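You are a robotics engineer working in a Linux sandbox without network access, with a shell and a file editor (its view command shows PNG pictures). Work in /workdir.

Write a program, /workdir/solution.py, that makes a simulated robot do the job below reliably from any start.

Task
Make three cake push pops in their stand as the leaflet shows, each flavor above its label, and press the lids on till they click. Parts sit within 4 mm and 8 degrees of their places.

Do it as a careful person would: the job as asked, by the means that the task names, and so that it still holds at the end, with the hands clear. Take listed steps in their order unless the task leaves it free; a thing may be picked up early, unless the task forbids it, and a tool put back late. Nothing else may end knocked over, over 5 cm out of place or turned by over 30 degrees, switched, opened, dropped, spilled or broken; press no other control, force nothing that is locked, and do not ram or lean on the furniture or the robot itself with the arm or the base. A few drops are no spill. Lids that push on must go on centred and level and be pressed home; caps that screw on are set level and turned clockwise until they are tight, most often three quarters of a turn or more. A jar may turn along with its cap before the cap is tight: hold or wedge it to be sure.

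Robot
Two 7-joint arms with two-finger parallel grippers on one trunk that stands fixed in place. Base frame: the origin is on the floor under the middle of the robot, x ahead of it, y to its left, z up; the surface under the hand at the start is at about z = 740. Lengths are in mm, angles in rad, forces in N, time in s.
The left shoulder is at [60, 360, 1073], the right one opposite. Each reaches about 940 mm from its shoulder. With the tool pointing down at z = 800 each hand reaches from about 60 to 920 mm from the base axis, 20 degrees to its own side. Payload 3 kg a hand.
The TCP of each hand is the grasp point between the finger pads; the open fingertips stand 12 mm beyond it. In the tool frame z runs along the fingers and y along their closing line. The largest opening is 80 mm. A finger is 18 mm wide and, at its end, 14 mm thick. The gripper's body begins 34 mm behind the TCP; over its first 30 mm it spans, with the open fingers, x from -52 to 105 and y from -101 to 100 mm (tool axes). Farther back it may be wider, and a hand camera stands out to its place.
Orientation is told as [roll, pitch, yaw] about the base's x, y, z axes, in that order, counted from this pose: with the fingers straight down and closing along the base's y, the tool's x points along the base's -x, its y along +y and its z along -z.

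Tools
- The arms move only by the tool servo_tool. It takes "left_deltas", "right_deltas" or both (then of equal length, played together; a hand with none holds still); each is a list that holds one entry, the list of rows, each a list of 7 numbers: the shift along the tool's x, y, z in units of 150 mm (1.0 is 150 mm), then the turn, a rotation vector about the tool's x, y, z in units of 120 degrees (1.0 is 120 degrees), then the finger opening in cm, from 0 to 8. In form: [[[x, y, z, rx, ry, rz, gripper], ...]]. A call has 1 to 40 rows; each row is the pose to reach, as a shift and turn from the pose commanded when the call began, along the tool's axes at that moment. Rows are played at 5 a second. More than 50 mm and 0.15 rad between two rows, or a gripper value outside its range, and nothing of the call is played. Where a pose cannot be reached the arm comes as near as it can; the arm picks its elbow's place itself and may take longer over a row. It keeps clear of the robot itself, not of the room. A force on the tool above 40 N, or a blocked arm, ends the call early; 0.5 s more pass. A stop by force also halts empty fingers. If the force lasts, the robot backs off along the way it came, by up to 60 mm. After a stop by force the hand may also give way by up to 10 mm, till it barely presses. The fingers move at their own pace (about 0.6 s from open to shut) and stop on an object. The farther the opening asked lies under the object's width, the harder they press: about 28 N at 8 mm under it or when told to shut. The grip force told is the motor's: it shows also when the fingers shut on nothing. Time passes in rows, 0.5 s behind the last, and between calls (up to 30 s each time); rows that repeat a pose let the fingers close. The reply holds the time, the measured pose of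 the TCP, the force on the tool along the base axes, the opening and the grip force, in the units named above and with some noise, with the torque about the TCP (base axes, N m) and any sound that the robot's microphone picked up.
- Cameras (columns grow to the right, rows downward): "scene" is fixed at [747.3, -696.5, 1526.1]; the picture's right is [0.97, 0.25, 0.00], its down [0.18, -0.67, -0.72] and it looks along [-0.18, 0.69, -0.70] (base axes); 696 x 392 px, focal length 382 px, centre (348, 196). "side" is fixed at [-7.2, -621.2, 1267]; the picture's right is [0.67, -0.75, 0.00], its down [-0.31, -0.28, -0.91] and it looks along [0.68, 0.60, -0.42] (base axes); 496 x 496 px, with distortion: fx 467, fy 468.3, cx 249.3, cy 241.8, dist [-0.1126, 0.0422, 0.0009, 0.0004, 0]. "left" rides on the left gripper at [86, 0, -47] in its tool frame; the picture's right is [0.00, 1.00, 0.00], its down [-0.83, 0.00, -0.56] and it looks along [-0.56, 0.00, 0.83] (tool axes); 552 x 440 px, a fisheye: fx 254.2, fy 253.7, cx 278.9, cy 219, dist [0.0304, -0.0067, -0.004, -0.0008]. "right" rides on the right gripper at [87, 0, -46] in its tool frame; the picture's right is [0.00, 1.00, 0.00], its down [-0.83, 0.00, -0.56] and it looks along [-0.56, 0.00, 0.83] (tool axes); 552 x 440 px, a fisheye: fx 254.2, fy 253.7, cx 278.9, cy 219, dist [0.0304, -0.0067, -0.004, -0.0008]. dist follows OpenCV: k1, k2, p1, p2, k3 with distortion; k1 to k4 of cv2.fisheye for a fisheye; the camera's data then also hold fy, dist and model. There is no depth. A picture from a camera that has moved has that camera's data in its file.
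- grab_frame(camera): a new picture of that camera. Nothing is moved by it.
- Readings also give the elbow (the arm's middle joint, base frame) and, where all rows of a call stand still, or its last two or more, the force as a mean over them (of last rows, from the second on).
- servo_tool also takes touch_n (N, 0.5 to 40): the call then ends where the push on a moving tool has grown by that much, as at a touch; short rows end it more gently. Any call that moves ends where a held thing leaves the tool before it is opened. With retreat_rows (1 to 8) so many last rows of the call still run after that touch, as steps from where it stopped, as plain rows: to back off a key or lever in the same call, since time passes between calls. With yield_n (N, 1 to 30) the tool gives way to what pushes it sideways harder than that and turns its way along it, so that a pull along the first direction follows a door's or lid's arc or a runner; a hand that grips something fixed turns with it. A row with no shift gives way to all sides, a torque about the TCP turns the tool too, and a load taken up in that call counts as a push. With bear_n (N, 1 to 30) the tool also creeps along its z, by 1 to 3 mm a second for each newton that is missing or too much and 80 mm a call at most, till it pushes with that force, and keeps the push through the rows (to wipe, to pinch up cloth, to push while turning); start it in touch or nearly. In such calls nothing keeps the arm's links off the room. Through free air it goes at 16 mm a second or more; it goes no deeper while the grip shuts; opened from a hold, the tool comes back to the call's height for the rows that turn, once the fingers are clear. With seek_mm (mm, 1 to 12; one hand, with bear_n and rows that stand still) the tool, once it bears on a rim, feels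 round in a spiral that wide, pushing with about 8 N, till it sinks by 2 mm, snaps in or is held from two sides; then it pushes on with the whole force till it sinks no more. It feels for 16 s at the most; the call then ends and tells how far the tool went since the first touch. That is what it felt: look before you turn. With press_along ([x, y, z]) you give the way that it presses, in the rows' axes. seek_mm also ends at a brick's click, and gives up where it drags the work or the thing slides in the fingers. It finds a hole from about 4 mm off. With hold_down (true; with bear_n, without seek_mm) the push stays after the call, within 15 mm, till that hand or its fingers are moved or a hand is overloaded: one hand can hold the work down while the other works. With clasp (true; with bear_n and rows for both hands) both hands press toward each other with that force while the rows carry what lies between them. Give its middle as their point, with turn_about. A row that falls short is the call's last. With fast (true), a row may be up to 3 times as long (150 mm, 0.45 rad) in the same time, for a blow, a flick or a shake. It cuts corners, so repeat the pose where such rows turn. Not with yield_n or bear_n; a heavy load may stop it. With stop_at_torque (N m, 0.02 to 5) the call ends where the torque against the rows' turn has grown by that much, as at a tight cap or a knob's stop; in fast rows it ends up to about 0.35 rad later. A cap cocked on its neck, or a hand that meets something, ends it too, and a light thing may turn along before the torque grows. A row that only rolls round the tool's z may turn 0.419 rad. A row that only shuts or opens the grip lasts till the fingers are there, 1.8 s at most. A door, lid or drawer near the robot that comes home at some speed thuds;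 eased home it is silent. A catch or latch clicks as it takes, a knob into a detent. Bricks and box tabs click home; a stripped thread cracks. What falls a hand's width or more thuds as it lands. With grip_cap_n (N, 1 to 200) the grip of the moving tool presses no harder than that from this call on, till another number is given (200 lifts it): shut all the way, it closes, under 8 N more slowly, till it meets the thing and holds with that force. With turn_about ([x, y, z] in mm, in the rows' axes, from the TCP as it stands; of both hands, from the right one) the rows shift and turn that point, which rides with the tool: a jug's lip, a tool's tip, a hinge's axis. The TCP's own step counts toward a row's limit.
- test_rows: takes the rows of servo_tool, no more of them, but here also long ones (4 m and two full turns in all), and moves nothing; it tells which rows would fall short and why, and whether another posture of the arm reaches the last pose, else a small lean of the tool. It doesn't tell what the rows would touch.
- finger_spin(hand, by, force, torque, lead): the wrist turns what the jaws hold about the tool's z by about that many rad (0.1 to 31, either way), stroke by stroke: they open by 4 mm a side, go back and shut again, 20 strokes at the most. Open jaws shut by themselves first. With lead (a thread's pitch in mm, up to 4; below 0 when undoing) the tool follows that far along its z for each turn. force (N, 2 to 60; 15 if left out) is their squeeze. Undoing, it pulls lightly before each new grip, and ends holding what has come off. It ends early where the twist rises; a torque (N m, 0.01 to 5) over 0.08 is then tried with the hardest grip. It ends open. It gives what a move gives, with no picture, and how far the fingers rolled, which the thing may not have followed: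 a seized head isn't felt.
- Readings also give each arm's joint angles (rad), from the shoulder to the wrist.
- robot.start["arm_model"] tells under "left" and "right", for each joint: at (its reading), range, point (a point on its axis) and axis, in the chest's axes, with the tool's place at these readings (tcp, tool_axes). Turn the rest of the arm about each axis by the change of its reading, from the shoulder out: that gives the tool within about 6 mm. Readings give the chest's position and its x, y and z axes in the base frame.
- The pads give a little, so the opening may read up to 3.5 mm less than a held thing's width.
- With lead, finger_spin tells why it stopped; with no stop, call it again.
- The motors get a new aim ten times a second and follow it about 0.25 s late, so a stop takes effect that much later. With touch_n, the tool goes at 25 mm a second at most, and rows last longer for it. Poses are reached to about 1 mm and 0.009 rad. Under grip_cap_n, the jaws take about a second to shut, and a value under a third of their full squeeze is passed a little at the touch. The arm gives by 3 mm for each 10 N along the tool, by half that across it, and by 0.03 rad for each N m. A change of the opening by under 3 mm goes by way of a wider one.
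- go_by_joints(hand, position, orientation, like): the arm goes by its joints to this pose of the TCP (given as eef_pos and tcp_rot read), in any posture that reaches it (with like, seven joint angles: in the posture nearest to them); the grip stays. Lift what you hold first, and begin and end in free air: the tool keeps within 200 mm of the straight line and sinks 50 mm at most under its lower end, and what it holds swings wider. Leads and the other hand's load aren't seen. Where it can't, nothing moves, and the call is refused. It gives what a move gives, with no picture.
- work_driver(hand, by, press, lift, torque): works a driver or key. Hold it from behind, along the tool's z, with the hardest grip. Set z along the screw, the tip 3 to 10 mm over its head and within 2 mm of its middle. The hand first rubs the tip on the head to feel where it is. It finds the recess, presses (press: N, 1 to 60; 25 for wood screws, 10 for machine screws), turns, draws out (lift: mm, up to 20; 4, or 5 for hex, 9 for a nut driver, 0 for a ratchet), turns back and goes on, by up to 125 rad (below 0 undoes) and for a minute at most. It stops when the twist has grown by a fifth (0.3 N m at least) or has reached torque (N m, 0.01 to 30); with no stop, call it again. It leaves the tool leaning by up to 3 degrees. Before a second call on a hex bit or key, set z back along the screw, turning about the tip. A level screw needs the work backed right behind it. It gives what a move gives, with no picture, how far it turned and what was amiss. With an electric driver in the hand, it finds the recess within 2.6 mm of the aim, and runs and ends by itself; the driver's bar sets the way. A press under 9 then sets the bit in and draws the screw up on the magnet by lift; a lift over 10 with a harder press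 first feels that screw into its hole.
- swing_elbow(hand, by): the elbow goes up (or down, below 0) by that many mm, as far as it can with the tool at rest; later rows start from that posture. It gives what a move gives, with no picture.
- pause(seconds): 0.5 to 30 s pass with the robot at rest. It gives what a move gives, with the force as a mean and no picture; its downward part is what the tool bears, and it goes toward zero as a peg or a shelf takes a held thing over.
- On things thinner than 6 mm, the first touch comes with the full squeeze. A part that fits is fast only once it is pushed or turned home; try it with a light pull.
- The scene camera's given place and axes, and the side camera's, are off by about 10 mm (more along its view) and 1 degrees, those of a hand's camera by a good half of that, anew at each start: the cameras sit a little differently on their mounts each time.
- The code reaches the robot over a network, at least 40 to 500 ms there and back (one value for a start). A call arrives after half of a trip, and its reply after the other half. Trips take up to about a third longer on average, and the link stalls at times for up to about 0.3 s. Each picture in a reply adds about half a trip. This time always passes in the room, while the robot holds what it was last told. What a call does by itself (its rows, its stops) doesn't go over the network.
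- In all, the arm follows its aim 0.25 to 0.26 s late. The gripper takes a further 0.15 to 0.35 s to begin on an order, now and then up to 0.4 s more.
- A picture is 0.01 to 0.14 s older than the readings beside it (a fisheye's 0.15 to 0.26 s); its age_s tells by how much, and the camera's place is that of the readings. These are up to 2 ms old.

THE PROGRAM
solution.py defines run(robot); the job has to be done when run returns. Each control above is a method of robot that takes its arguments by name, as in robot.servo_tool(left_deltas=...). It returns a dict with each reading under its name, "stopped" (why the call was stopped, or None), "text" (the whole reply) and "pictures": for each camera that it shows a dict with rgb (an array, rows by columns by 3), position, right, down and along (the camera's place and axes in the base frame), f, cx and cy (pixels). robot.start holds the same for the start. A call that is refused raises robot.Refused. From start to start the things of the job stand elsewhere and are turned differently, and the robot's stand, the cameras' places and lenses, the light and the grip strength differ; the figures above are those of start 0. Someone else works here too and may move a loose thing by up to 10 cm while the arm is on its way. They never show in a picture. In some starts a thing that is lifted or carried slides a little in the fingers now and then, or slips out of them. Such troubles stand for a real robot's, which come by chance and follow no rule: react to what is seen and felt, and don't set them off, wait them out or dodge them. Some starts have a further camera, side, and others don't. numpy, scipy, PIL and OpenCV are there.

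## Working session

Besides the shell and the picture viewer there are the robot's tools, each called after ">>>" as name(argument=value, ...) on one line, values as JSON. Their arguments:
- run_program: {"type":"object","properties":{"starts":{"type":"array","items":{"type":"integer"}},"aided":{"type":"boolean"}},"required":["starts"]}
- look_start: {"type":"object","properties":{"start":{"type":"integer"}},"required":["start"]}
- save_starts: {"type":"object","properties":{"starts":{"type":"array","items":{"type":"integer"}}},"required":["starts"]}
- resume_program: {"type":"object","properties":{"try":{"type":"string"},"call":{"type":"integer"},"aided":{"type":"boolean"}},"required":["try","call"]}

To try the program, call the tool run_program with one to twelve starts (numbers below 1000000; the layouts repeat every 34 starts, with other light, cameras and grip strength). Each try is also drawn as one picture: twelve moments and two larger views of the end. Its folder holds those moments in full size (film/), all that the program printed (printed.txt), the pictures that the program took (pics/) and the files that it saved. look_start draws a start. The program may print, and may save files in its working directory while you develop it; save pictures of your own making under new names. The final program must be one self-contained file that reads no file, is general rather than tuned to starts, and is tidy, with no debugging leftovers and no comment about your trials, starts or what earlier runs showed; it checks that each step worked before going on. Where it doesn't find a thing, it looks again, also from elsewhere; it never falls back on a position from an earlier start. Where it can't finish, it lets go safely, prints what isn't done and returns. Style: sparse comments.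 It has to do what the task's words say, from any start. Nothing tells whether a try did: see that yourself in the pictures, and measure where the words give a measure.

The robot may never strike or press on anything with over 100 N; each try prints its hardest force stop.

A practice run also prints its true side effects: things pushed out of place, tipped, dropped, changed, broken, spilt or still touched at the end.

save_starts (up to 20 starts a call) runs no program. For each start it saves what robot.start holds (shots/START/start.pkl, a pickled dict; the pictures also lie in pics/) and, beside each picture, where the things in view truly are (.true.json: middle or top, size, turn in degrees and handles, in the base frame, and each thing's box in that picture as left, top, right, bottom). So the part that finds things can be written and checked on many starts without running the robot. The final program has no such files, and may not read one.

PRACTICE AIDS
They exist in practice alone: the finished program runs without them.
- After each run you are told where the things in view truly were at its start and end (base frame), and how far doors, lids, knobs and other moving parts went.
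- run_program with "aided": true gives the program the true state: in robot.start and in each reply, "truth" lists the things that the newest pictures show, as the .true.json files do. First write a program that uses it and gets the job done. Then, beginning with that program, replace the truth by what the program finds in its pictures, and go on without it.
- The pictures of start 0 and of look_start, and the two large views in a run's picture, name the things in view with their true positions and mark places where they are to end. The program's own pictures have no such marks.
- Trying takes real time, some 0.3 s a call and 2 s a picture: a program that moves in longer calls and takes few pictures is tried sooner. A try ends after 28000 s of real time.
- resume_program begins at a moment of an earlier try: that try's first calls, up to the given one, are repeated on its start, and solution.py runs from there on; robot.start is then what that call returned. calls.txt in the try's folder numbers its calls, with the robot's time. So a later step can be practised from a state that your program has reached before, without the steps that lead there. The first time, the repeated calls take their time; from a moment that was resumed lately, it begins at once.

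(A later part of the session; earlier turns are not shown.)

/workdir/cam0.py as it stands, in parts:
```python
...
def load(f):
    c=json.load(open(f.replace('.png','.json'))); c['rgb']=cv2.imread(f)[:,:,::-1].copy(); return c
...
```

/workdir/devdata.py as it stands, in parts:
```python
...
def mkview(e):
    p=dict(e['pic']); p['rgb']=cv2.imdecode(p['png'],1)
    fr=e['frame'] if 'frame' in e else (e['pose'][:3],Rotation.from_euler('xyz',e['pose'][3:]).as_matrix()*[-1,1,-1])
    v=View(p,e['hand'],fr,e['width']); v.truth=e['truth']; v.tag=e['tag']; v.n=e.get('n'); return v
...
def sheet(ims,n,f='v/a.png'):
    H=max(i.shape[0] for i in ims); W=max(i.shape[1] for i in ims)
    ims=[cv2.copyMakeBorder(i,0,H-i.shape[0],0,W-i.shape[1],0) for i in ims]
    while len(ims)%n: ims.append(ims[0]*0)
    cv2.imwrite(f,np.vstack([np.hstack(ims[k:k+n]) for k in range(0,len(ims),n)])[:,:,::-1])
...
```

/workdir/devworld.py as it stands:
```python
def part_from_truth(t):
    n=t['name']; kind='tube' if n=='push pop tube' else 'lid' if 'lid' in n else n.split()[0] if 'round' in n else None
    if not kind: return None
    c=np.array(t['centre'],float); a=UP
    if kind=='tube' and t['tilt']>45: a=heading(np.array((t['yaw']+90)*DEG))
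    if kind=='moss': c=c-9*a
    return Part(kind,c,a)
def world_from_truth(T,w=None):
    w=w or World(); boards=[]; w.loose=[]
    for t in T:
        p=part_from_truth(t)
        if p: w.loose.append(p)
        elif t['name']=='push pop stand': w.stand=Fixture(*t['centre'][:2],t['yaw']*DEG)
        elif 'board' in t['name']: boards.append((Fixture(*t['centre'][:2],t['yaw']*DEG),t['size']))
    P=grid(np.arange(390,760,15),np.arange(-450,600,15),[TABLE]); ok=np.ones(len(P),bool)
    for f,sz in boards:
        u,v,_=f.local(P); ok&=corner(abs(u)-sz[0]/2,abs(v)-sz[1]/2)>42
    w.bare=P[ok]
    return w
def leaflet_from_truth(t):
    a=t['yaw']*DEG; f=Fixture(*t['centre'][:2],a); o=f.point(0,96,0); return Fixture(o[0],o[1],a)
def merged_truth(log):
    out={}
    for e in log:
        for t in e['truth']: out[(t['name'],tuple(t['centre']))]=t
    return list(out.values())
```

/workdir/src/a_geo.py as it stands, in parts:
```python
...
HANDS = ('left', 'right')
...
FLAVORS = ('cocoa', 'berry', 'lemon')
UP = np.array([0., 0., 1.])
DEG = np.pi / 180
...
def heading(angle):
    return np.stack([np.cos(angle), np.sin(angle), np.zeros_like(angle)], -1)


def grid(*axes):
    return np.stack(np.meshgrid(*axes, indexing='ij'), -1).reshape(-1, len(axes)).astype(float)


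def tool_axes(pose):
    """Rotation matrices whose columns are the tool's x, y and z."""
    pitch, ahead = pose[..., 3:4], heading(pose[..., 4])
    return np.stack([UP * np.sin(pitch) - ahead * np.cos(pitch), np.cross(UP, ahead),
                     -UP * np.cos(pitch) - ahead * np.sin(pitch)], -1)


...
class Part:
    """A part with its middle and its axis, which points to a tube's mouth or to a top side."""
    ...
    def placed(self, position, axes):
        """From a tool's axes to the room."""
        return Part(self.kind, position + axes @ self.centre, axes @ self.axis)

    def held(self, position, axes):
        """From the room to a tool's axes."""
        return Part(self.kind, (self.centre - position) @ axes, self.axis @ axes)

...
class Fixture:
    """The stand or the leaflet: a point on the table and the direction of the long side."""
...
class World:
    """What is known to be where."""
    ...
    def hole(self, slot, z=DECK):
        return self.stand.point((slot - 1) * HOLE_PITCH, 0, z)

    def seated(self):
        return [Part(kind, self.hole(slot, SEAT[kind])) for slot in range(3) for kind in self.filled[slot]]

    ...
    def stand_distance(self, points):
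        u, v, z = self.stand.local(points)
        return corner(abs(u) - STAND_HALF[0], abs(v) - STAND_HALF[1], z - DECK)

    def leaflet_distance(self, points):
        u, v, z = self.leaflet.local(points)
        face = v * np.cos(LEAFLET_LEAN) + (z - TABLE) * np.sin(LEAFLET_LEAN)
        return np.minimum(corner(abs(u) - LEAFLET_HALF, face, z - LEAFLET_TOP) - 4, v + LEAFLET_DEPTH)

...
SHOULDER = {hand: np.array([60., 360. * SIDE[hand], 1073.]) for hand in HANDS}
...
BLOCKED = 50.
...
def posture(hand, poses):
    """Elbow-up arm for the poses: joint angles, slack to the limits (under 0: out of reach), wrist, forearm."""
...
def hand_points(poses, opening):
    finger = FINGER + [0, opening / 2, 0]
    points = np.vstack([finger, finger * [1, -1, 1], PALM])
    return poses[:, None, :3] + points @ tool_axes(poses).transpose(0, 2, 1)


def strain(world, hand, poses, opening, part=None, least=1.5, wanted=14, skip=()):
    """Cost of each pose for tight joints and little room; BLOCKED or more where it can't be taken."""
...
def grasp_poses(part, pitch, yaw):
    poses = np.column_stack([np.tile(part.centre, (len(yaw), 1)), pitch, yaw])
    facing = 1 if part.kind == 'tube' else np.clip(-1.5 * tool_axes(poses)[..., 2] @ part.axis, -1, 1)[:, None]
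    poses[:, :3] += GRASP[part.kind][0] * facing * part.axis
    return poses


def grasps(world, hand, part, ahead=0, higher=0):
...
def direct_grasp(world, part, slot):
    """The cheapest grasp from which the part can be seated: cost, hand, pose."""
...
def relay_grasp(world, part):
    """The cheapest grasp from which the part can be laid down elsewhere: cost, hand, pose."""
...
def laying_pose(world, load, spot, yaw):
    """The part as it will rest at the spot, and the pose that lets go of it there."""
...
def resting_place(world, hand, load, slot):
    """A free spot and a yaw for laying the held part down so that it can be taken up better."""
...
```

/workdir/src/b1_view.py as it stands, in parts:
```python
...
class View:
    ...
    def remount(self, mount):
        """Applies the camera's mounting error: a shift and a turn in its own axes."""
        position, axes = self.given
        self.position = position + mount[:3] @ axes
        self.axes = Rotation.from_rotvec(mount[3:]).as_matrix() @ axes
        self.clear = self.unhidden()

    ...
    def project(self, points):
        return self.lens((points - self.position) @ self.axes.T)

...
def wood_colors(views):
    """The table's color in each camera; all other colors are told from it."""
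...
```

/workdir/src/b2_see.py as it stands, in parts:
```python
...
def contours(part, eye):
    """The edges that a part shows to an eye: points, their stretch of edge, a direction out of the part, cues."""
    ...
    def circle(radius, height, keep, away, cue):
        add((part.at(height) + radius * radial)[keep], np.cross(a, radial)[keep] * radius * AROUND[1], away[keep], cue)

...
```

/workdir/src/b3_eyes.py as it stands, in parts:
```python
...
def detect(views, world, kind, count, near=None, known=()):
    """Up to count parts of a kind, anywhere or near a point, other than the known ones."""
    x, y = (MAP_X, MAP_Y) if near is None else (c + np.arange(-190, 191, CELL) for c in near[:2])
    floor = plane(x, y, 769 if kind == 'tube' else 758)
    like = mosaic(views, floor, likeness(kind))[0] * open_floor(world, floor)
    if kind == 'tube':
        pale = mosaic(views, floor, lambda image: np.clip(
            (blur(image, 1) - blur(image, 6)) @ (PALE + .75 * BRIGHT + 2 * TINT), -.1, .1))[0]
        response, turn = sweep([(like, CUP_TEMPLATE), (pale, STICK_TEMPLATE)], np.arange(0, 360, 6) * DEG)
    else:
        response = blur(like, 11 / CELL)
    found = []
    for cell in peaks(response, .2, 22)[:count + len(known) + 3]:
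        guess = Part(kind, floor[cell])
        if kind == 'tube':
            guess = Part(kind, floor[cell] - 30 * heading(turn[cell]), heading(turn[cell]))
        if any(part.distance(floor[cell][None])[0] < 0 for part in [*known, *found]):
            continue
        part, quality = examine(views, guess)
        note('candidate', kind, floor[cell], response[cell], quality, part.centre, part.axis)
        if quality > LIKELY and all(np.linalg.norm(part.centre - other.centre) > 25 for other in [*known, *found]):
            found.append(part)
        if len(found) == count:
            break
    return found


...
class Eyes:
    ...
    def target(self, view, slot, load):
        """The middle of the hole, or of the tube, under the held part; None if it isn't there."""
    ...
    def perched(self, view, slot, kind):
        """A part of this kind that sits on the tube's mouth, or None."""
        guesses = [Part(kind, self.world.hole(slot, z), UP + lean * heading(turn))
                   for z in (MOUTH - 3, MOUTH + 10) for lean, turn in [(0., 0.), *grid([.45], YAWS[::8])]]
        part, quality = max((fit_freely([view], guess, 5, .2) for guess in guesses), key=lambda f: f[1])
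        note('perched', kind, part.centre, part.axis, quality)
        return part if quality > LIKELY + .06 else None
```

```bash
        for part in sorted(world.loose, key=lambda p: world.stand_distance(p.centre[None])[0]):
            if world.stand_distance(part.centre[None])[0] > 130:
                break
            for _ in range(3):
                now, hand, pose = relay_grasp(world, part)
                world.filled = [['tube'] for _ in range(3)]
                later = relay_grasp(world, part)[0]
                world.filled = [[], [], []]
                if later < max(8, now + 3) or now > BLOCKED or part not in world.loose:
                    break
                note('clear', part.kind, now, later)
                try:
                    if self.take(hand, part, pose):
                        self.lay_down(hand, 1)
                        break
                except Slipped:
                    self.let_go(hand, 80)
                    self.search(part.kind)

    def make(self):
        world = self.world
        self.survey()
        self.clear_the_way()
        order = sorted(range(3), key=lambda slot: -np.linalg.norm(world.hole(slot) - SHOULDER['left']))
        for kinds in (['tube'] * 3, world.labels, ['moss'] * 3, ['lid'] * 3):
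            for slot in order:
                self.fill(slot, kinds[slot])

    def finish(self):
        """Puts down what is still held and takes the hand out of the way."""
        if self.load:
            self.lay_down(self.active, 1)
        if self.active:
            self.park(self.active)


def run(robot):
    job = Job(robot)
    for stage in (job.make, job.finish):
        try:
            stage()
        except (Trouble, robot.Refused) as trouble:
            print('Not done:', trouble, '- in the stand:', job.world.filled)
E
python3 - <<'E'
s=open('/workdir/src/c_arms.py').read()
s=s.replace("        self.aim, self.goal = {}, {}\n","        self.aim, self.goal, self.clicks = {}, {}, 0\n")
s=s.replace("        self.read.update(reply)\n","        self.read.update(reply)\n        self.clicks += bool(re.search('heard:.*(snap|click)', reply['text']))\n")
open('/workdir/src/c_arms.py','w').write(s)
s=open('/workdir/src/a_geo.py').read()
s=s.replace("import itertools\n","import itertools\nimport re\n").replace("from scipy import ndimage, optimize","from scipy import ndimage")
open('/workdir/src/a_geo.py','w').write(s)
s=open('/workdir/dev_log.py').read()
s=s.replace("def note(*a): LOG.append(dict(type='note', what=a))","""def plain(a):
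    if isinstance(a, (list, tuple)): return [plain(b) for b in a]
    if isinstance(a, (Part, Fixture)): return dict(vars(a))
    return a.copy() if isinstance(a, np.ndarray) else a
def note(*a): LOG.append(dict(type='note', what=plain(a)))
def mark(tag, view): LOG[-1].update(tag=tag, frame=view.frame, width=view.opening)""")
open('/workdir/dev_log.py','w').write(s)
E
cat > mk_dev.sh <<'E'
cat src/a_geo.py src/b1_view.py src/b2_see.py src/b3_eyes.py src/c_arms.py src/d_job.py dev_log.py > solution.py
E
sh mk_dev.sh; python3 -c "import solution"; grep -h -o "heard[^\n]*" -r runs/011_start3/calls.txt | sort | uniq -c | head; cat showlog.py events.py; python3 - <<'E'
import pickle,glob,re,collections
c=collections.Counter()
for d in glob.glob('/workdir/runs/01[01]_*'):
    for e in pickle.load(open(d+'/log.pkl','rb')):
        if 'reply' in e:
            for m in re.findall('heard.*',e['reply']['text']): c[m]+=1
print(c)
E
```

```text
import pickle,sys,numpy as np
np.set_printoptions(precision=1,suppress=True,linewidth=200)
def f(x):
    if isinstance(x,(float,np.floating)): return '%.1f'%x
    if isinstance(x,dict): return str({k:x[k] for k in ('centre','yaw','tilt') if k in x})
    return str(x)
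only=sys.argv[2].split(',') if len(sys.argv)>2 else None
for e in pickle.load(open(sys.argv[1]+'/log.pkl','rb')):
    if e['type']=='note':
        if not only or e['what'][0] in only: print('  ',' '.join(f(x) for x in e['what']))
    elif e['type']=='go_by_joints': print(e['n'],'by joints')
    elif e['type']=='servo_tool' and (not only or 'stop' in only):
        r=e['reply']; h=[l for l in r['text'].split('\n') if 'heard' in l]
        if r['stopped'] or h: print(e['n'],e['hand'],r[e['hand']+'_eef_pos'],(r['stopped'] or '')[:110],h)
import pickle,sys,glob,numpy as np
np.set_printoptions(precision=0,suppress=True,linewidth=200)
for d in sys.argv[1:]:
    L=pickle.load(open(d+'/log.pkl','rb')); out=[]; kind=None; t0=0; t=0
    for e in L:
        if e['type']=='note':
            w=e['what']
            if w[0]=='plan': kind=w[1]
            if w[0] in('moved','clear','stand moved'): out.append(w[0]+':'+str(w[1])[:8])
            if w[0]=='not taken': out.append('nt')
            if w[0]=='in hand' and (np.abs(w[2]).max()>2.5 or abs(w[3]-w[4])>2): out.append('slide:%s%s t%d/%d'%(w[1],w[2],w[3],w[4]))
            if w[0]=='short' and (w[2]>2.5 or w[2]<-2.5): out.append('short:%s%.0f'%(w[1],w[2]))
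        elif e['type']=='go_by_joints': out.append('J%d'%e['n'])
        elif e['type']=='servo_tool':
            r=e['reply']; s=r['stopped'] or ''
            if e['opts'].get('grip_cap_n'): t0=r['time']
            if 'left the tool' in s: out.append('SLIP%d:%s@%s+%.0fs'%(e['n'],kind,r[e['hand']+'_eef_pos'],r['time']-t0))
            elif s and 'as was asked' not in s: out.append('STOP%d:%s %s'%(e['n'],r[e['hand']+'_eef_pos'],s[:70]))
    print(d[5:],' '.join(out).replace('.',''))
Counter({'heard: snap': 31, 'heard: thud': 7})
```

```bash
cd /workdir && cat t_plan.py; cat > t_plan.py <<'E'
exec(open('devdata.py').read())
import json
def truth_of(s):
    T={}
    for f in glob.glob(f'shots/{s}/**/*.true.json',recursive=True):
        j=json.load(open(f)); j=j if isinstance(j,list) else j.get('things',j)
        for t in j: T[(t['name'],tuple(t['centre']))]=t
    return list(T.values())
if __name__=='__main__':
  for s in range(int(sys.argv[1]),34,int(sys.argv[2])):
    T=truth_of(s); w=world_from_truth(T); w.labels=FLAVORS; t0=time.time()
    w.leaflet=[leaflet_from_truth(t) for t in T if 'leaflet' in t['name']][0]
    w.boards=[(Fixture(*t['centre'][:2],t['yaw']*DEG),np.array(t['size'][:2])/2) for t in T if 'board' in t['name']]
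    out=[]
    def relay(part,hand,pose,slot):
        w.loose.remove(part); l=part.held(pose[:3],tool_axes(pose)); spot,yaw=resting_place(w,hand,l,slot)
        if spot is None: out.append('NOSPOT'); return False
        w.loose.append(laying_pose(w,l,spot,yaw)[0]); return True
    for part in sorted(w.loose, key=lambda p: w.stand_distance(p.centre[None])[0]):
        if w.stand_distance(part.centre[None])[0] > 130: break
        now, hand, pose = relay_grasp(w, part); w.filled = [['tube'] for _ in range(3)]; later = relay_grasp(w, part)[0]; w.filled = [[], [], []]
        if later < max(8, now + 3): continue
        out.append('clear-%s(%.0f,%.0f)'%(part.kind,now,later))
        if now<BLOCKED: relay(part,hand,pose,1)
    order = sorted(range(3), key=lambda slot: -np.linalg.norm(w.hole(slot) - SHOULDER['left']))
    for kinds in (['tube'] * 3, w.labels, ['moss'] * 3, ['lid'] * 3):
        for slot in order:
            kind=kinds[slot]; txt=kind[:2]
            for relays in range(4):
                parts=[p for p in w.loose if p.kind==kind]
                if not parts: txt+='?'; break
                (cost, hand, pose), part = min(((direct_grasp(w, p, slot), p) for p in parts), key=lambda o: o[0][0])
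                if cost < (10 if relays < 1 else BLOCKED): w.loose.remove(part); txt+='%s%.0f'%(hand[0].upper(),cost); break
                (cost, hand, pose), part = min(((relay_grasp(w, p), p) for p in parts), key=lambda o: o[0][0])
                txt+='%s%.0f>'%(hand[0],cost)
                if cost>3*BLOCKED or not relay(part,hand,pose,slot): txt+='FAIL'; break
            w.filled[slot].append(kind); out.append(txt)
    print(s,' '.join(out),'%.0fs'%(time.time()-t0),flush=True)
E
export OMP_NUM_THREADS=1; python3 t_plan.py 0 2 > v/o0.txt 2>&1 & python3 t_plan.py 1 2 > v/o1.txt 2>&1; wait; sort -n v/o0.txt v/o1.txt
```

```text
import pickle,sys,time,os
exec(open('src/a_geo.py').read()); exec(open('devworld.py').read())
from tr import truth
for s in map(int,sys.argv[1:]):
    T=truth(s)
    if os.path.exists(f'runs/008_start{s}'): T=merged_truth(pickle.load(open(f'runs/008_start{s}/log.pkl','rb')))
    w=world_from_truth(T); L=[t for t in T if 'leaflet' in t['name']]
    w.leaflet=leaflet_from_truth(L[0]) if L else Fixture(850,w.stand.centre[1],-np.pi/2)
    t0=time.time(); out=[]
    order=sorted(range(3),key=lambda k:-np.linalg.norm(w.hole(k)-SHOULDER['left']))
    for stage in ('tube','fl','moss','lid'):
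        for slot in order:
            kind=FLAVORS[slot] if stage=='fl' else stage
            txt=''
            for k in range(3):
                ps=[p for p in w.loose if p.kind==kind]
                if not ps: txt+='?'; break
                (c,h,pose),p=min(((direct_grasp(w,p,slot),p) for p in ps),key=lambda o:o[0][0])
                if c<12 or (k and c<BLOCKED):
                    txt+='%s%.0f/%d'%(h[0],c,round(pose[3]/DEG)); w.loose.remove(p); break
                (c2,h,pose),p=min(((relay_grasp(w,p),p) for p in ps),key=lambda o:o[0][0])
                if c2>=BLOCKED: txt+='FAIL%s'%p.centre; w.loose.remove(p); break
                w.loose.remove(p); q,pp=resting_place(w,h,kind,float(slant(p,pose)),slot)
                txt+='(%.0f:%s%.0f/%d)'%(min(c,99),h[0],c2,round(pose[3]/DEG))
                if q is None: txt+='NOSPOT'; break
                w.loose.append(q)
            w.filled[slot].append(kind); out.append(txt)
    print(s,'L' if L else '-','%.0fs'%(time.time()-t0),' '.join(out),flush=True)
              ~~~~~~~~~~~~~~~~~~~~~~~~~~~~~~~~~~~~~~~~~~~~~~~~~~~~~~~~~~~~^^^
              ~~~~~~~~~~~~~~~~~~~~~~~~~~~~~~~~~~~~~~~~~~~~~~~~~~~~~~~~~~~~^^^
    w.leaflet=[leaflet_from_truth(t) for t in T if 'leaflet' in t['name']][0]
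    w.leaflet=[leaflet_from_truth(t) for t in T if 'leaflet' in t['name']][0]
  File "/workdir/t_plan.py", line 12, in <module>
  File "/workdir/t_plan.py", line 12, in <module>
IndexError: list index out of range
IndexError: list index out of range
Traceback (most recent call last):
Traceback (most recent call last):
1 tul1>R0 tul1>L0 tul0>L0 leR0 beL0 coR1 moR0 moL0 moR2 liR0 liR1 liR4 17s
```

>>> run_program(starts=[26,1], aided=true)

```text
start 26: the program ran to its end; ended at 634 s after 228 calls; force stops 0; side effects: none; picture: runs/012_start26/film.png
truly, at the start (base frame, mm): push pop stand middle [726.0, 89.0, 775.0], turned -90.0 degrees; push pop tube middle [712.0, 331.0, 773.0], turned -82.0 degrees; push pop tube middle [701.0, 412.0, 773.0], turned -82.0 degrees; push pop tube middle [689.0, 498.0, 773.0], turned -82.0 degrees; cocoa sponge round middle [891.0, -253.0, 752.0], turned -49.0 degrees; berry sponge round middle [516.0, -343.0, 752.0], turned 12.0 degrees; lemon sponge round middle [516.0, -151.0, 752.0], turned 60.0 degrees; moss sponge round middle [814.0, 53.0, 761.0], turned 47.0 degrees; moss sponge round middle [595.0, 160.0, 761.0], turned 104.0 degrees; moss sponge round middle [509.0, -262.0, 761.0], turned 135.0 degrees; push pop lid middle [653.0, -96.0, 760.0], turned -139.0 degrees; push pop lid middle [773.0, -98.0, 760.0], turned 180.0 degrees; push pop lid middle [793.0, -294.0, 760.0], turned -111.0 degrees; marble sponge board middle [718.0, -180.0, 744.0], turned -90.0 degrees
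truly, at the end (base frame, mm): push pop stand middle [726.0, 89.0, 775.0], turned -90.0 degrees; push pop tube middle [726.0, 89.0, 814.0], turned -160.0 degrees; push pop tube middle [725.0, 173.0, 814.0], turned -151.0 degrees; push pop tube middle [726.0, 4.0, 814.0], turned -13.0 degrees; cocoa sponge round middle [725.0, 173.0, 826.0], turned -4.0 degrees; berry sponge round middle [726.0, 90.0, 826.0], turned -176.0 degrees; lemon sponge round middle [727.0, 4.0, 826.0], turned 96.0 degrees; moss sponge round middle [814.0, 53.0, 761.0], turned 47.0 degrees; moss sponge round middle [725.0, 3.0, 860.0], turned 156.0 degrees; moss sponge round middle [726.0, 88.0, 860.0], turned 135.0 degrees; push pop lid middle [653.0, -96.0, 760.0], turned -139.0 degrees; push pop lid middle [773.0, -98.0, 760.0], turned 180.0 degrees; push pop lid middle [793.0, -294.0, 760.0], turned -111.0 degrees
Not done: a moss is out of reach - in the stand: [['tube', 'cocoa'], ['tube', 'berry', 'moss'], ['tube', 'lemon', 'moss']]

start 1: the program ran to its end; ended at 901 s after 346 calls; force stops 0; side effects: none; picture: runs/012_start1/film.png
truly, at the start (base frame, mm): push pop stand middle [646.0, 60.0, 775.0], turned -91.0 degrees; push pop tube middle [713.0, 254.0, 773.0], turned -93.0 degrees; push pop tube middle [717.0, 336.0, 773.0], turned -93.0 degrees; push pop tube middle [722.0, 422.0, 773.0], turned -93.0 degrees; cocoa sponge round middle [718.0, -399.0, 752.0], turned -179.0 degrees; berry sponge round middle [516.0, -1.0, 752.0], turned -108.0 degrees; lemon sponge round middle [600.0, -133.0, 760.0], turned -126.0 degrees; moss sponge round middle [718.0, -212.0, 769.0], turned -24.0 degrees; moss sponge round middle [784.0, 91.0,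 761.0], turned 89.0 degrees; moss sponge round middle [416.0, -246.0, 761.0], turned -31.0 degrees; push pop lid middle [711.0, -307.0, 760.0], turned 100.0 degrees; push pop lid middle [769.0, -96.0, 757.0], turned 18.0 degrees; push pop lid middle [889.0, -378.0, 752.0], turned 83.0 degrees; marble tube board middle [724.0, 338.0, 748.0], turned -93.0 degrees; marble sponge board middle [675.0, -220.0, 744.0], turned -88.0 degrees; push pop leaflet middle [929.0, 53.0, 873.0], turned -90.0 degrees
truly, at the end (base frame, mm): push pop stand middle [646.0, 60.0, 775.0], turned -91.0 degrees; push pop tube middle [646.0, 59.0, 814.0], turned -168.0 degrees; push pop tube middle [647.0, 145.0, 814.0], turned -152.0 degrees; push pop tube middle [645.0, -24.0, 814.0], turned -6.0 degrees; cocoa sponge round middle [646.0, 145.0, 826.0], turned 135.0 degrees; berry sponge round middle [645.0, 60.0, 826.0], turned -109.0 degrees; lemon sponge round middle [645.0, -25.0, 826.0], turned -126.0 degrees; moss sponge round middle [644.0, -25.0, 860.0], turned -25.0 degrees; moss sponge round middle [645.0, 59.0, 860.0], turned 88.0 degrees; moss sponge round middle [647.0, 145.0, 860.0], turned -99.0 degrees; push pop lid middle [645.0, -24.0, 882.0], turned 123.0 degrees; push pop lid middle [646.0, 59.0, 882.0], turned -176.0 degrees; push pop lid middle [647.0, 145.0, 882.0], turned 165.0 degrees
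```

```bash
cd /workdir && cat > ev.py <<'E'
"""one line of notable events per run, plus the true end state"""
import pickle,sys,glob,numpy as np
np.set_printoptions(precision=0,suppress=True,linewidth=200)
A=np.array
for d in sys.argv[1:]:
    L=pickle.load(open(d+'/log.pkl','rb')); out=[]; kind=None; n=0; minq={}
    for e in L:
        if e['type']=='note':
            w=e['what']; k=w[0]
            if k=='plan': kind=w[1]; out.append('|'+kind[:2]+('' if w[3] else '>')+(str(int(w[4])) if w[4]>9 else ''))
            elif k in('clear','regrasp','slipped','slipped over the place','blocked','no room','not taken','by joints','stand moved'): out.append(k.replace('not taken','nt')+'#%d'%n)
            elif k in('touched','width'): out.append('%s%s#%d'%(k,np.round(w[1]),n))
            elif k=='again':
                if min(w[5],w[6])<.4: out.append('again(%.2f,%.2f)#%d'%(w[5],w[6],n))
                if w[1]!='tube' and w[4][2]<.99: out.append('tilt%.0f'%np.degrees(np.arccos(w[4][2])))
            elif k=='held':
                ang=np.degrees(np.arccos(min(1,w[3]@w[5]))); sh=np.linalg.norm(w[2]-w[4])
                if ang>3 or sh>3 or w[6]<(.36 if w[1]=='tube' else .45): out.append('held(%.0fmm,%.0fdeg,q%.2f)#%d'%(sh,ang,w[6],n))
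            elif k=='target' and (w[3]<.4 or np.linalg.norm(w[1]-w[2])>3.5): out.append('target(%.0fmm,q%.2f)#%d'%(np.linalg.norm(w[1]-w[2]),w[3],n))
            elif k=='seated' and (w[4]<.42 or np.linalg.norm(w[2])>3.2): out.append('seated(%s,q%.2f)#%d'%(w[2],w[4],n))
            elif k=='perched': out.append('perched(%s,q%.2f)#%d'%(w[2],w[4],n))
            elif k=='short' and abs(w[2])>2.5: out.append('short%.0f#%d'%(w[2],n))
            elif k=='pushed': out.append('p%.1f'%w[1])
        else:
            n=e['n']; r=e['reply']; s=r.get('stopped') or ''
            if e.get('tag')=='search': out.append('s')
            if e['type']=='servo_tool':
                if 'left the tool' in s: out.append('SLIP#%d@%s'%(n,r[e['hand']+'_eef_pos']))
                elif s and 'as was asked' not in s: out.append('STOP#%d%s %s'%(n,r[e['hand']+'_eef_pos'],s[:60]))
                if 'snap' in r['text']: out.append('snap')
                if 'thud' in r['text']: out.append('thud')
    print(d[5:],' '.join(out).replace('. ',' ').replace('.]',']'))
E
python3 ev.py runs/012*
cat > t_dbg.py <<'E'
exec(open('devdata.py').read())
def world_of(d):
    L=pickle.load(open(d+'/log.pkl','rb')); s=[e['what'] for e in L if e['type']=='note' and e['what'][0]=='survey'][0]
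    F=lambda f: Fixture(*f['centre'][:2],f['angle']); w=World(); w.stand,w.leaflet=F(s[1]),F(s[2]); w.boards=[(F(b),h) for b,h in s[3]]
    w.loose=[Part(p['kind'],p['centre'],p['axis']) for p in s[4]]; w.labels=FLAVORS; return w
w=world_of('runs/012_start26'); print(w.stand.centre,w.leaflet.centre,w.leaflet.angle/DEG)
p=[p for p in w.loose if p.kind=='moss' and p.centre[0]>800][0]; print(p.centre)
for hand in HANDS:
  for higher in (0,4,13):
    poses,cost=grasps(w,hand,p,0,higher); pts=hand_points(poses,56 if higher<10 else 32); rs=w.stand_distance(pts).min(1); rl=w.leaflet_distance(pts).min(1)
    for i in np.argsort(-np.minimum(rs,rl))[:3]: print(hand,higher,poses[i,3:]/DEG,round(cost[i]),rs[i].round(1),rl[i].round(1))
E
python3 t_dbg.py
```

```text
012_start1 |tu> |tu |tu> |tu |tu> |tu |le short-4#145 |be held(2mm,9deg,q0.63)#161 held(1mm,7deg,q0.67)#163 held(2mm,7deg,q0.64)#165 |co short-5#186 |mo short-4#202 |mo |mo short-4#239 |li snap p893.9 |li tilt13 nt#268 |li tilt13 tilt13 held(3mm,8deg,q0.59)#279 regrasp#279 by joints#280 |li snap short3#305 p894.2 |li target(2mm,q0.40)#328 target(10mm,q0.36)#330 target(2mm,q0.37)#334 snap p894.0
012_start26 |tu> |tu |tu> |tu |tu> |tu |le |be |co short3#186 |mo |mo |mo>164
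[726.  89.   0.] [868.33 125.08   0.  ] -90.67149793196879
[814.38  53.62 752.5 ]
left 0 [15.  0.] 450 19.5 13.0
left 0 [ 15.  352.5] 450 19.5 11.9
left 0 [15.   7.5] 450 19.5 11.7
left 4 [15.  0.] 450 23.5 14.8
left 4 [7.5 0. ] 66 13.7 22.3
left 4 [  7.5 352.5] 66 13.7 21.2
left 13 [7.5 7.5] 66 22.7 25.1
left 13 [  7.5 352.5] 66 22.7 25.2
left 13 [7.5 0. ] 66 22.7 26.4
right 0 [15.  0.] 450 19.5 13.0
right 0 [ 15.  352.5] 450 19.5 11.9
right 0 [15.   7.5] 450 19.5 11.7
right 4 [15.  0.] 450 23.5 14.8
right 4 [7.5 0. ] 450 13.7 22.3
right 4 [  7.5 352.5] 450 13.7 21.2
right 13 [7.5 7.5] 450 22.7 25.1
right 13 [  7.5 352.5] 450 22.7 25.2
right 13 [7.5 0. ] 450 22.7 26.4
```

View /workdir/runs/012_start26/film.png

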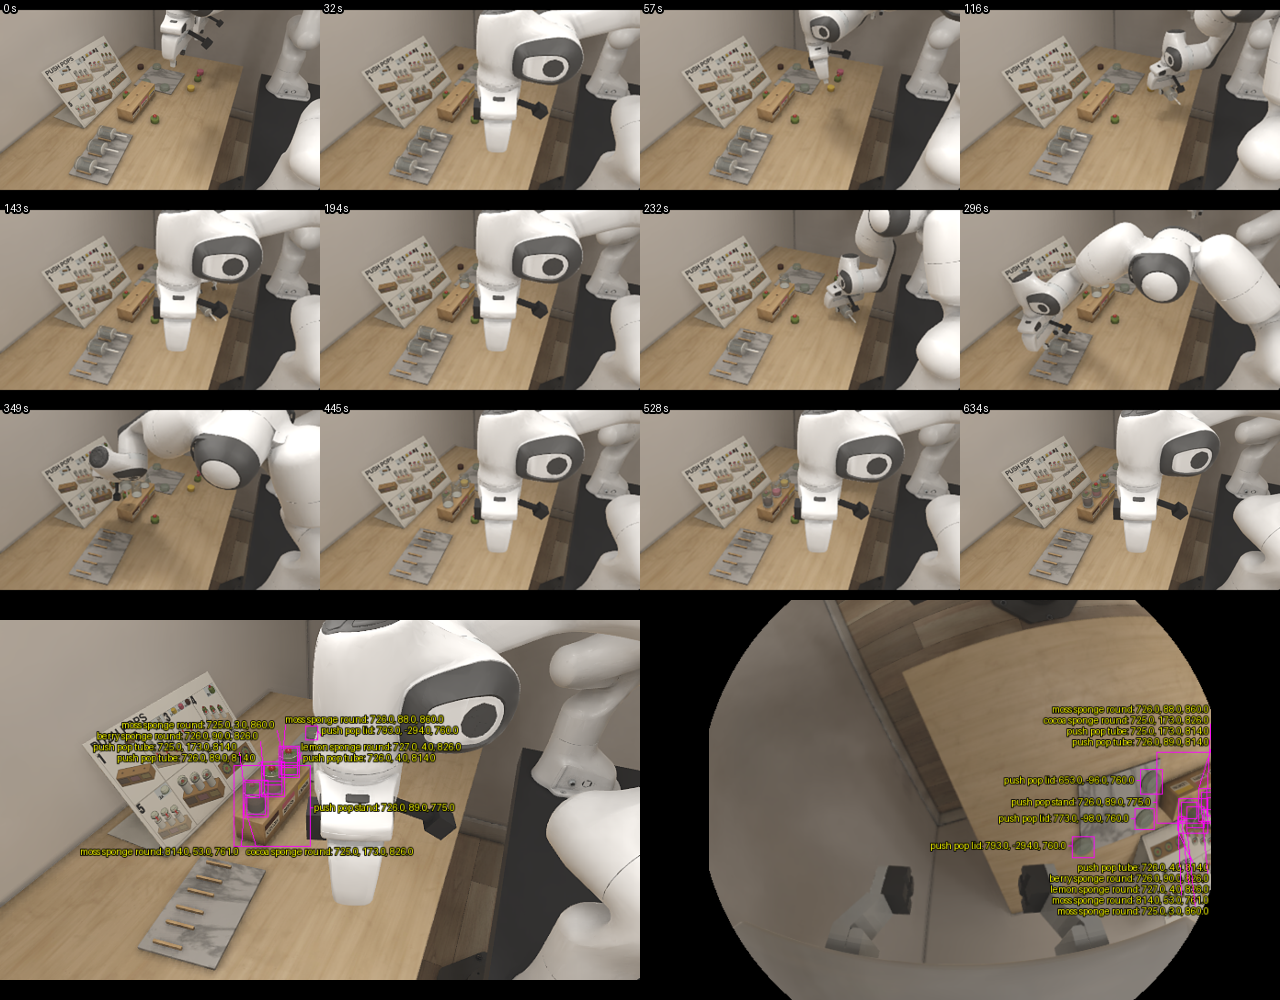

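```bash
cd /workdir && cat >> devdata.py <<'E'
def world_of(d):
    L=pickle.load(open(d+'/log.pkl','rb')); s=[e['what'] for e in L if e['type']=='note' and e['what'][0]=='survey'][0]
    F=lambda f: Fixture(*f['centre'][:2],f['angle']); w=World(); w.stand,w.leaflet=F(s[1]),F(s[2]); w.boards=[(F(b),h) for b,h in s[3]]
    w.loose=[Part(p['kind'],p['centre'],p['axis']) for p in s[4]]; w.labels=FLAVORS; return w
E
cat > t_dbg.py <<'E'
exec(open('devdata.py').read())
w=world_of('runs/012_start26')
p=[p for p in w.loose if p.kind=='moss' and p.centre[0]>800][0]; print(p.centre)
rng=np.random.default_rng(0)
for higher in (0,3,6,14):
    pitch,yaw,ahead=grid(np.arange(-30,31,1.5)*DEG,np.arange(0,360,4)*DEG,[-6,0,6]).T
    poses=grasp_poses(p,pitch,yaw); poses[:,:3]+=ahead[:,None]*heading(yaw)+higher*UP
    cost=strain(w,'left',poses,56 if higher<10 else 32,p)
    for i in np.argsort(cost)[:3]:
        pts=hand_points(poses[i:i+1],56); print(higher,ahead[i],poses[i,3:]/DEG,round(cost[i],1),w.stand_distance(pts).min().round(1),w.leaflet_distance(pts).min().round(1),posture('left',poses[i:i+1])[1])
E
python3 t_dbg.py
```

```text
[814.38  53.62 752.5 ]
0 -6.0 [ 4.5 12. ] 64.8 5.5 27.1 [-0.43]
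0 -6.0 [4.5 8. ] 64.9 5.5 27.5 [-0.43]
0 -6.0 [ 6. 12.] 64.9 7.6 25.6 [-0.47]
3 -6.0 [  0. 348.] 63.1 2.0 33.5 [-0.25]
3 -6.0 [  0. 352.] 63.1 2.0 34.0 [-0.25]
3 -6.0 [  0. 356.] 63.2 2.0 34.7 [-0.25]
6 6.0 [  3. 168.] 6.0 3.2 3.5 [0.15]
6 6.0 [  4.5 168. ] 6.1 1.8 6.3 [0.25]
6 6.0 [  3. 172.] 6.1 3.2 3.4 [0.14]
14 6.0 [  6. 172.] 1.9 8.3 12.8 [0.33]
14 6.0 [  4.5 172. ] 1.9 9.8 9.9 [0.26]
14 6.0 [  6. 176.] 1.9 8.3 13.1 [0.32]
```

```bash
cd /workdir && cat >> devdata.py <<'E'
def run_views(d):
    """views of a run of the real program, by call number, with the mounts it found"""
    L=pickle.load(open(d+'/log.pkl','rb')); m=[e['what'][1] for e in L if e['type']=='note' and e['what'][0]=='calibrated'][0]
    M=dict(zip(HANDS,m.reshape(2,6))); es=[e for e in L if 'pic' in e]; S=[mkview(e) for e in es[:12]]
    for v in S: v.remount(M[v.hand])
    wood=wood_colors(S); by={e['n']:e for e in es}
    def get(n):
        v=mkview(by[n]); v.remount(M[v.hand]); v.image-=wood[v.hand]; return v
    return get,L
E
cat > pic.py <<'E'
"""pic.py RUN n1 n2 ... : the pictures at (or next after) these calls, with the fits noted after them"""
exec(open('devdata.py').read())
get,L=run_views(sys.argv[1]); ims=[]
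for n in map(int,sys.argv[2:]):
    i=[i for i,e in enumerate(L) if 'pic' in e and e['n']>=n][0]; v=get(L[i]['n']); im=v.rgb.copy(); things=[]
    for e in L[i+1:]:
        if e['type']!='note': break
        w=e['what']
        if w[0]=='held': things.append(Part(w[1],w[4],w[5]).placed(*v.frame))
        if w[0]=='target': things.append(Part('cup' if w[1][2]>812 else 'hole',w[2]))
        if w[0] in('again',): things.append(Part(w[1],w[3],w[4]))
        if w[0]=='perched': things.append(Part(w[1],w[2],w[3]))
        if w[0]=='candidate': things.append(Part(w[1],w[5],w[6]))
    for t,c in zip(things,[(255,0,0),(0,0,255),(255,255,0),(0,255,255)]*3):
        for p in v.project(contours(t,v.position)[0]).round().astype(int): cv2.circle(im,tuple(map(int,p)),0,c,-1)
    cv2.putText(im,'%d %s'%(v.n,v.tag),(4,16),0,.5,(255,255,255),1); ims.append(im)
sheet(ims,3)
E
python3 pic.py runs/012_start1 268 279 328 330 332 334; python3 showlog.py runs/012_start1 error,target,held | tail -16
```

```text
   error [ 0.3 -2.2 -5.6] 0.0
   held lid [-2.  -0.3  4.3] [ 0.1  0.  -1. ] [-1.1 -0.2  3.7] [ 0.1  0.  -1. ] 0.5
   target [645.  60. 814.] [645.2  58.8 814. ] 0.5
   error [-0.7  0.5 -0.6] 0.0
   held lid [0.9 0.  5.5] [-0.3 -0.  -1. ] [-0.6  1.2  5.1] [-0.3 -0.  -1. ] 0.6
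   target [646. 145. 814.] [646.7 146.4 814. ] 0.4
   error [-1.5  0.7 -4.2] 0.0
   held lid [-0.6  1.2  5.1] [-0.3 -0.  -1. ] [-0.5  1.4  5. ] [-0.3 -0.  -1. ] 0.6
   target [646. 145. 814.] [645.  154.9 814. ] 0.4
   error [-0.5  9.1  0.6] 0.0
   held lid [-0.5  1.4  5. ] [-0.3 -0.  -1. ] [-0.1  1.6  4.6] [-0.3 -0.  -1. ] 0.6
   target [646. 145. 814.] [646.7 146.2 814. ] 0.4
   error [ 1.1 -7.8  0.1] 0.0
   held lid [-0.1  1.6  4.6] [-0.3 -0.  -1. ] [-0.3  1.5  4.9] [-0.3 -0.  -1. ] 0.6
   target [646. 145. 814.] [646.3 146.6 814. ] 0.4
   error [-0.4 -0.1 -0.6] 0.0
```

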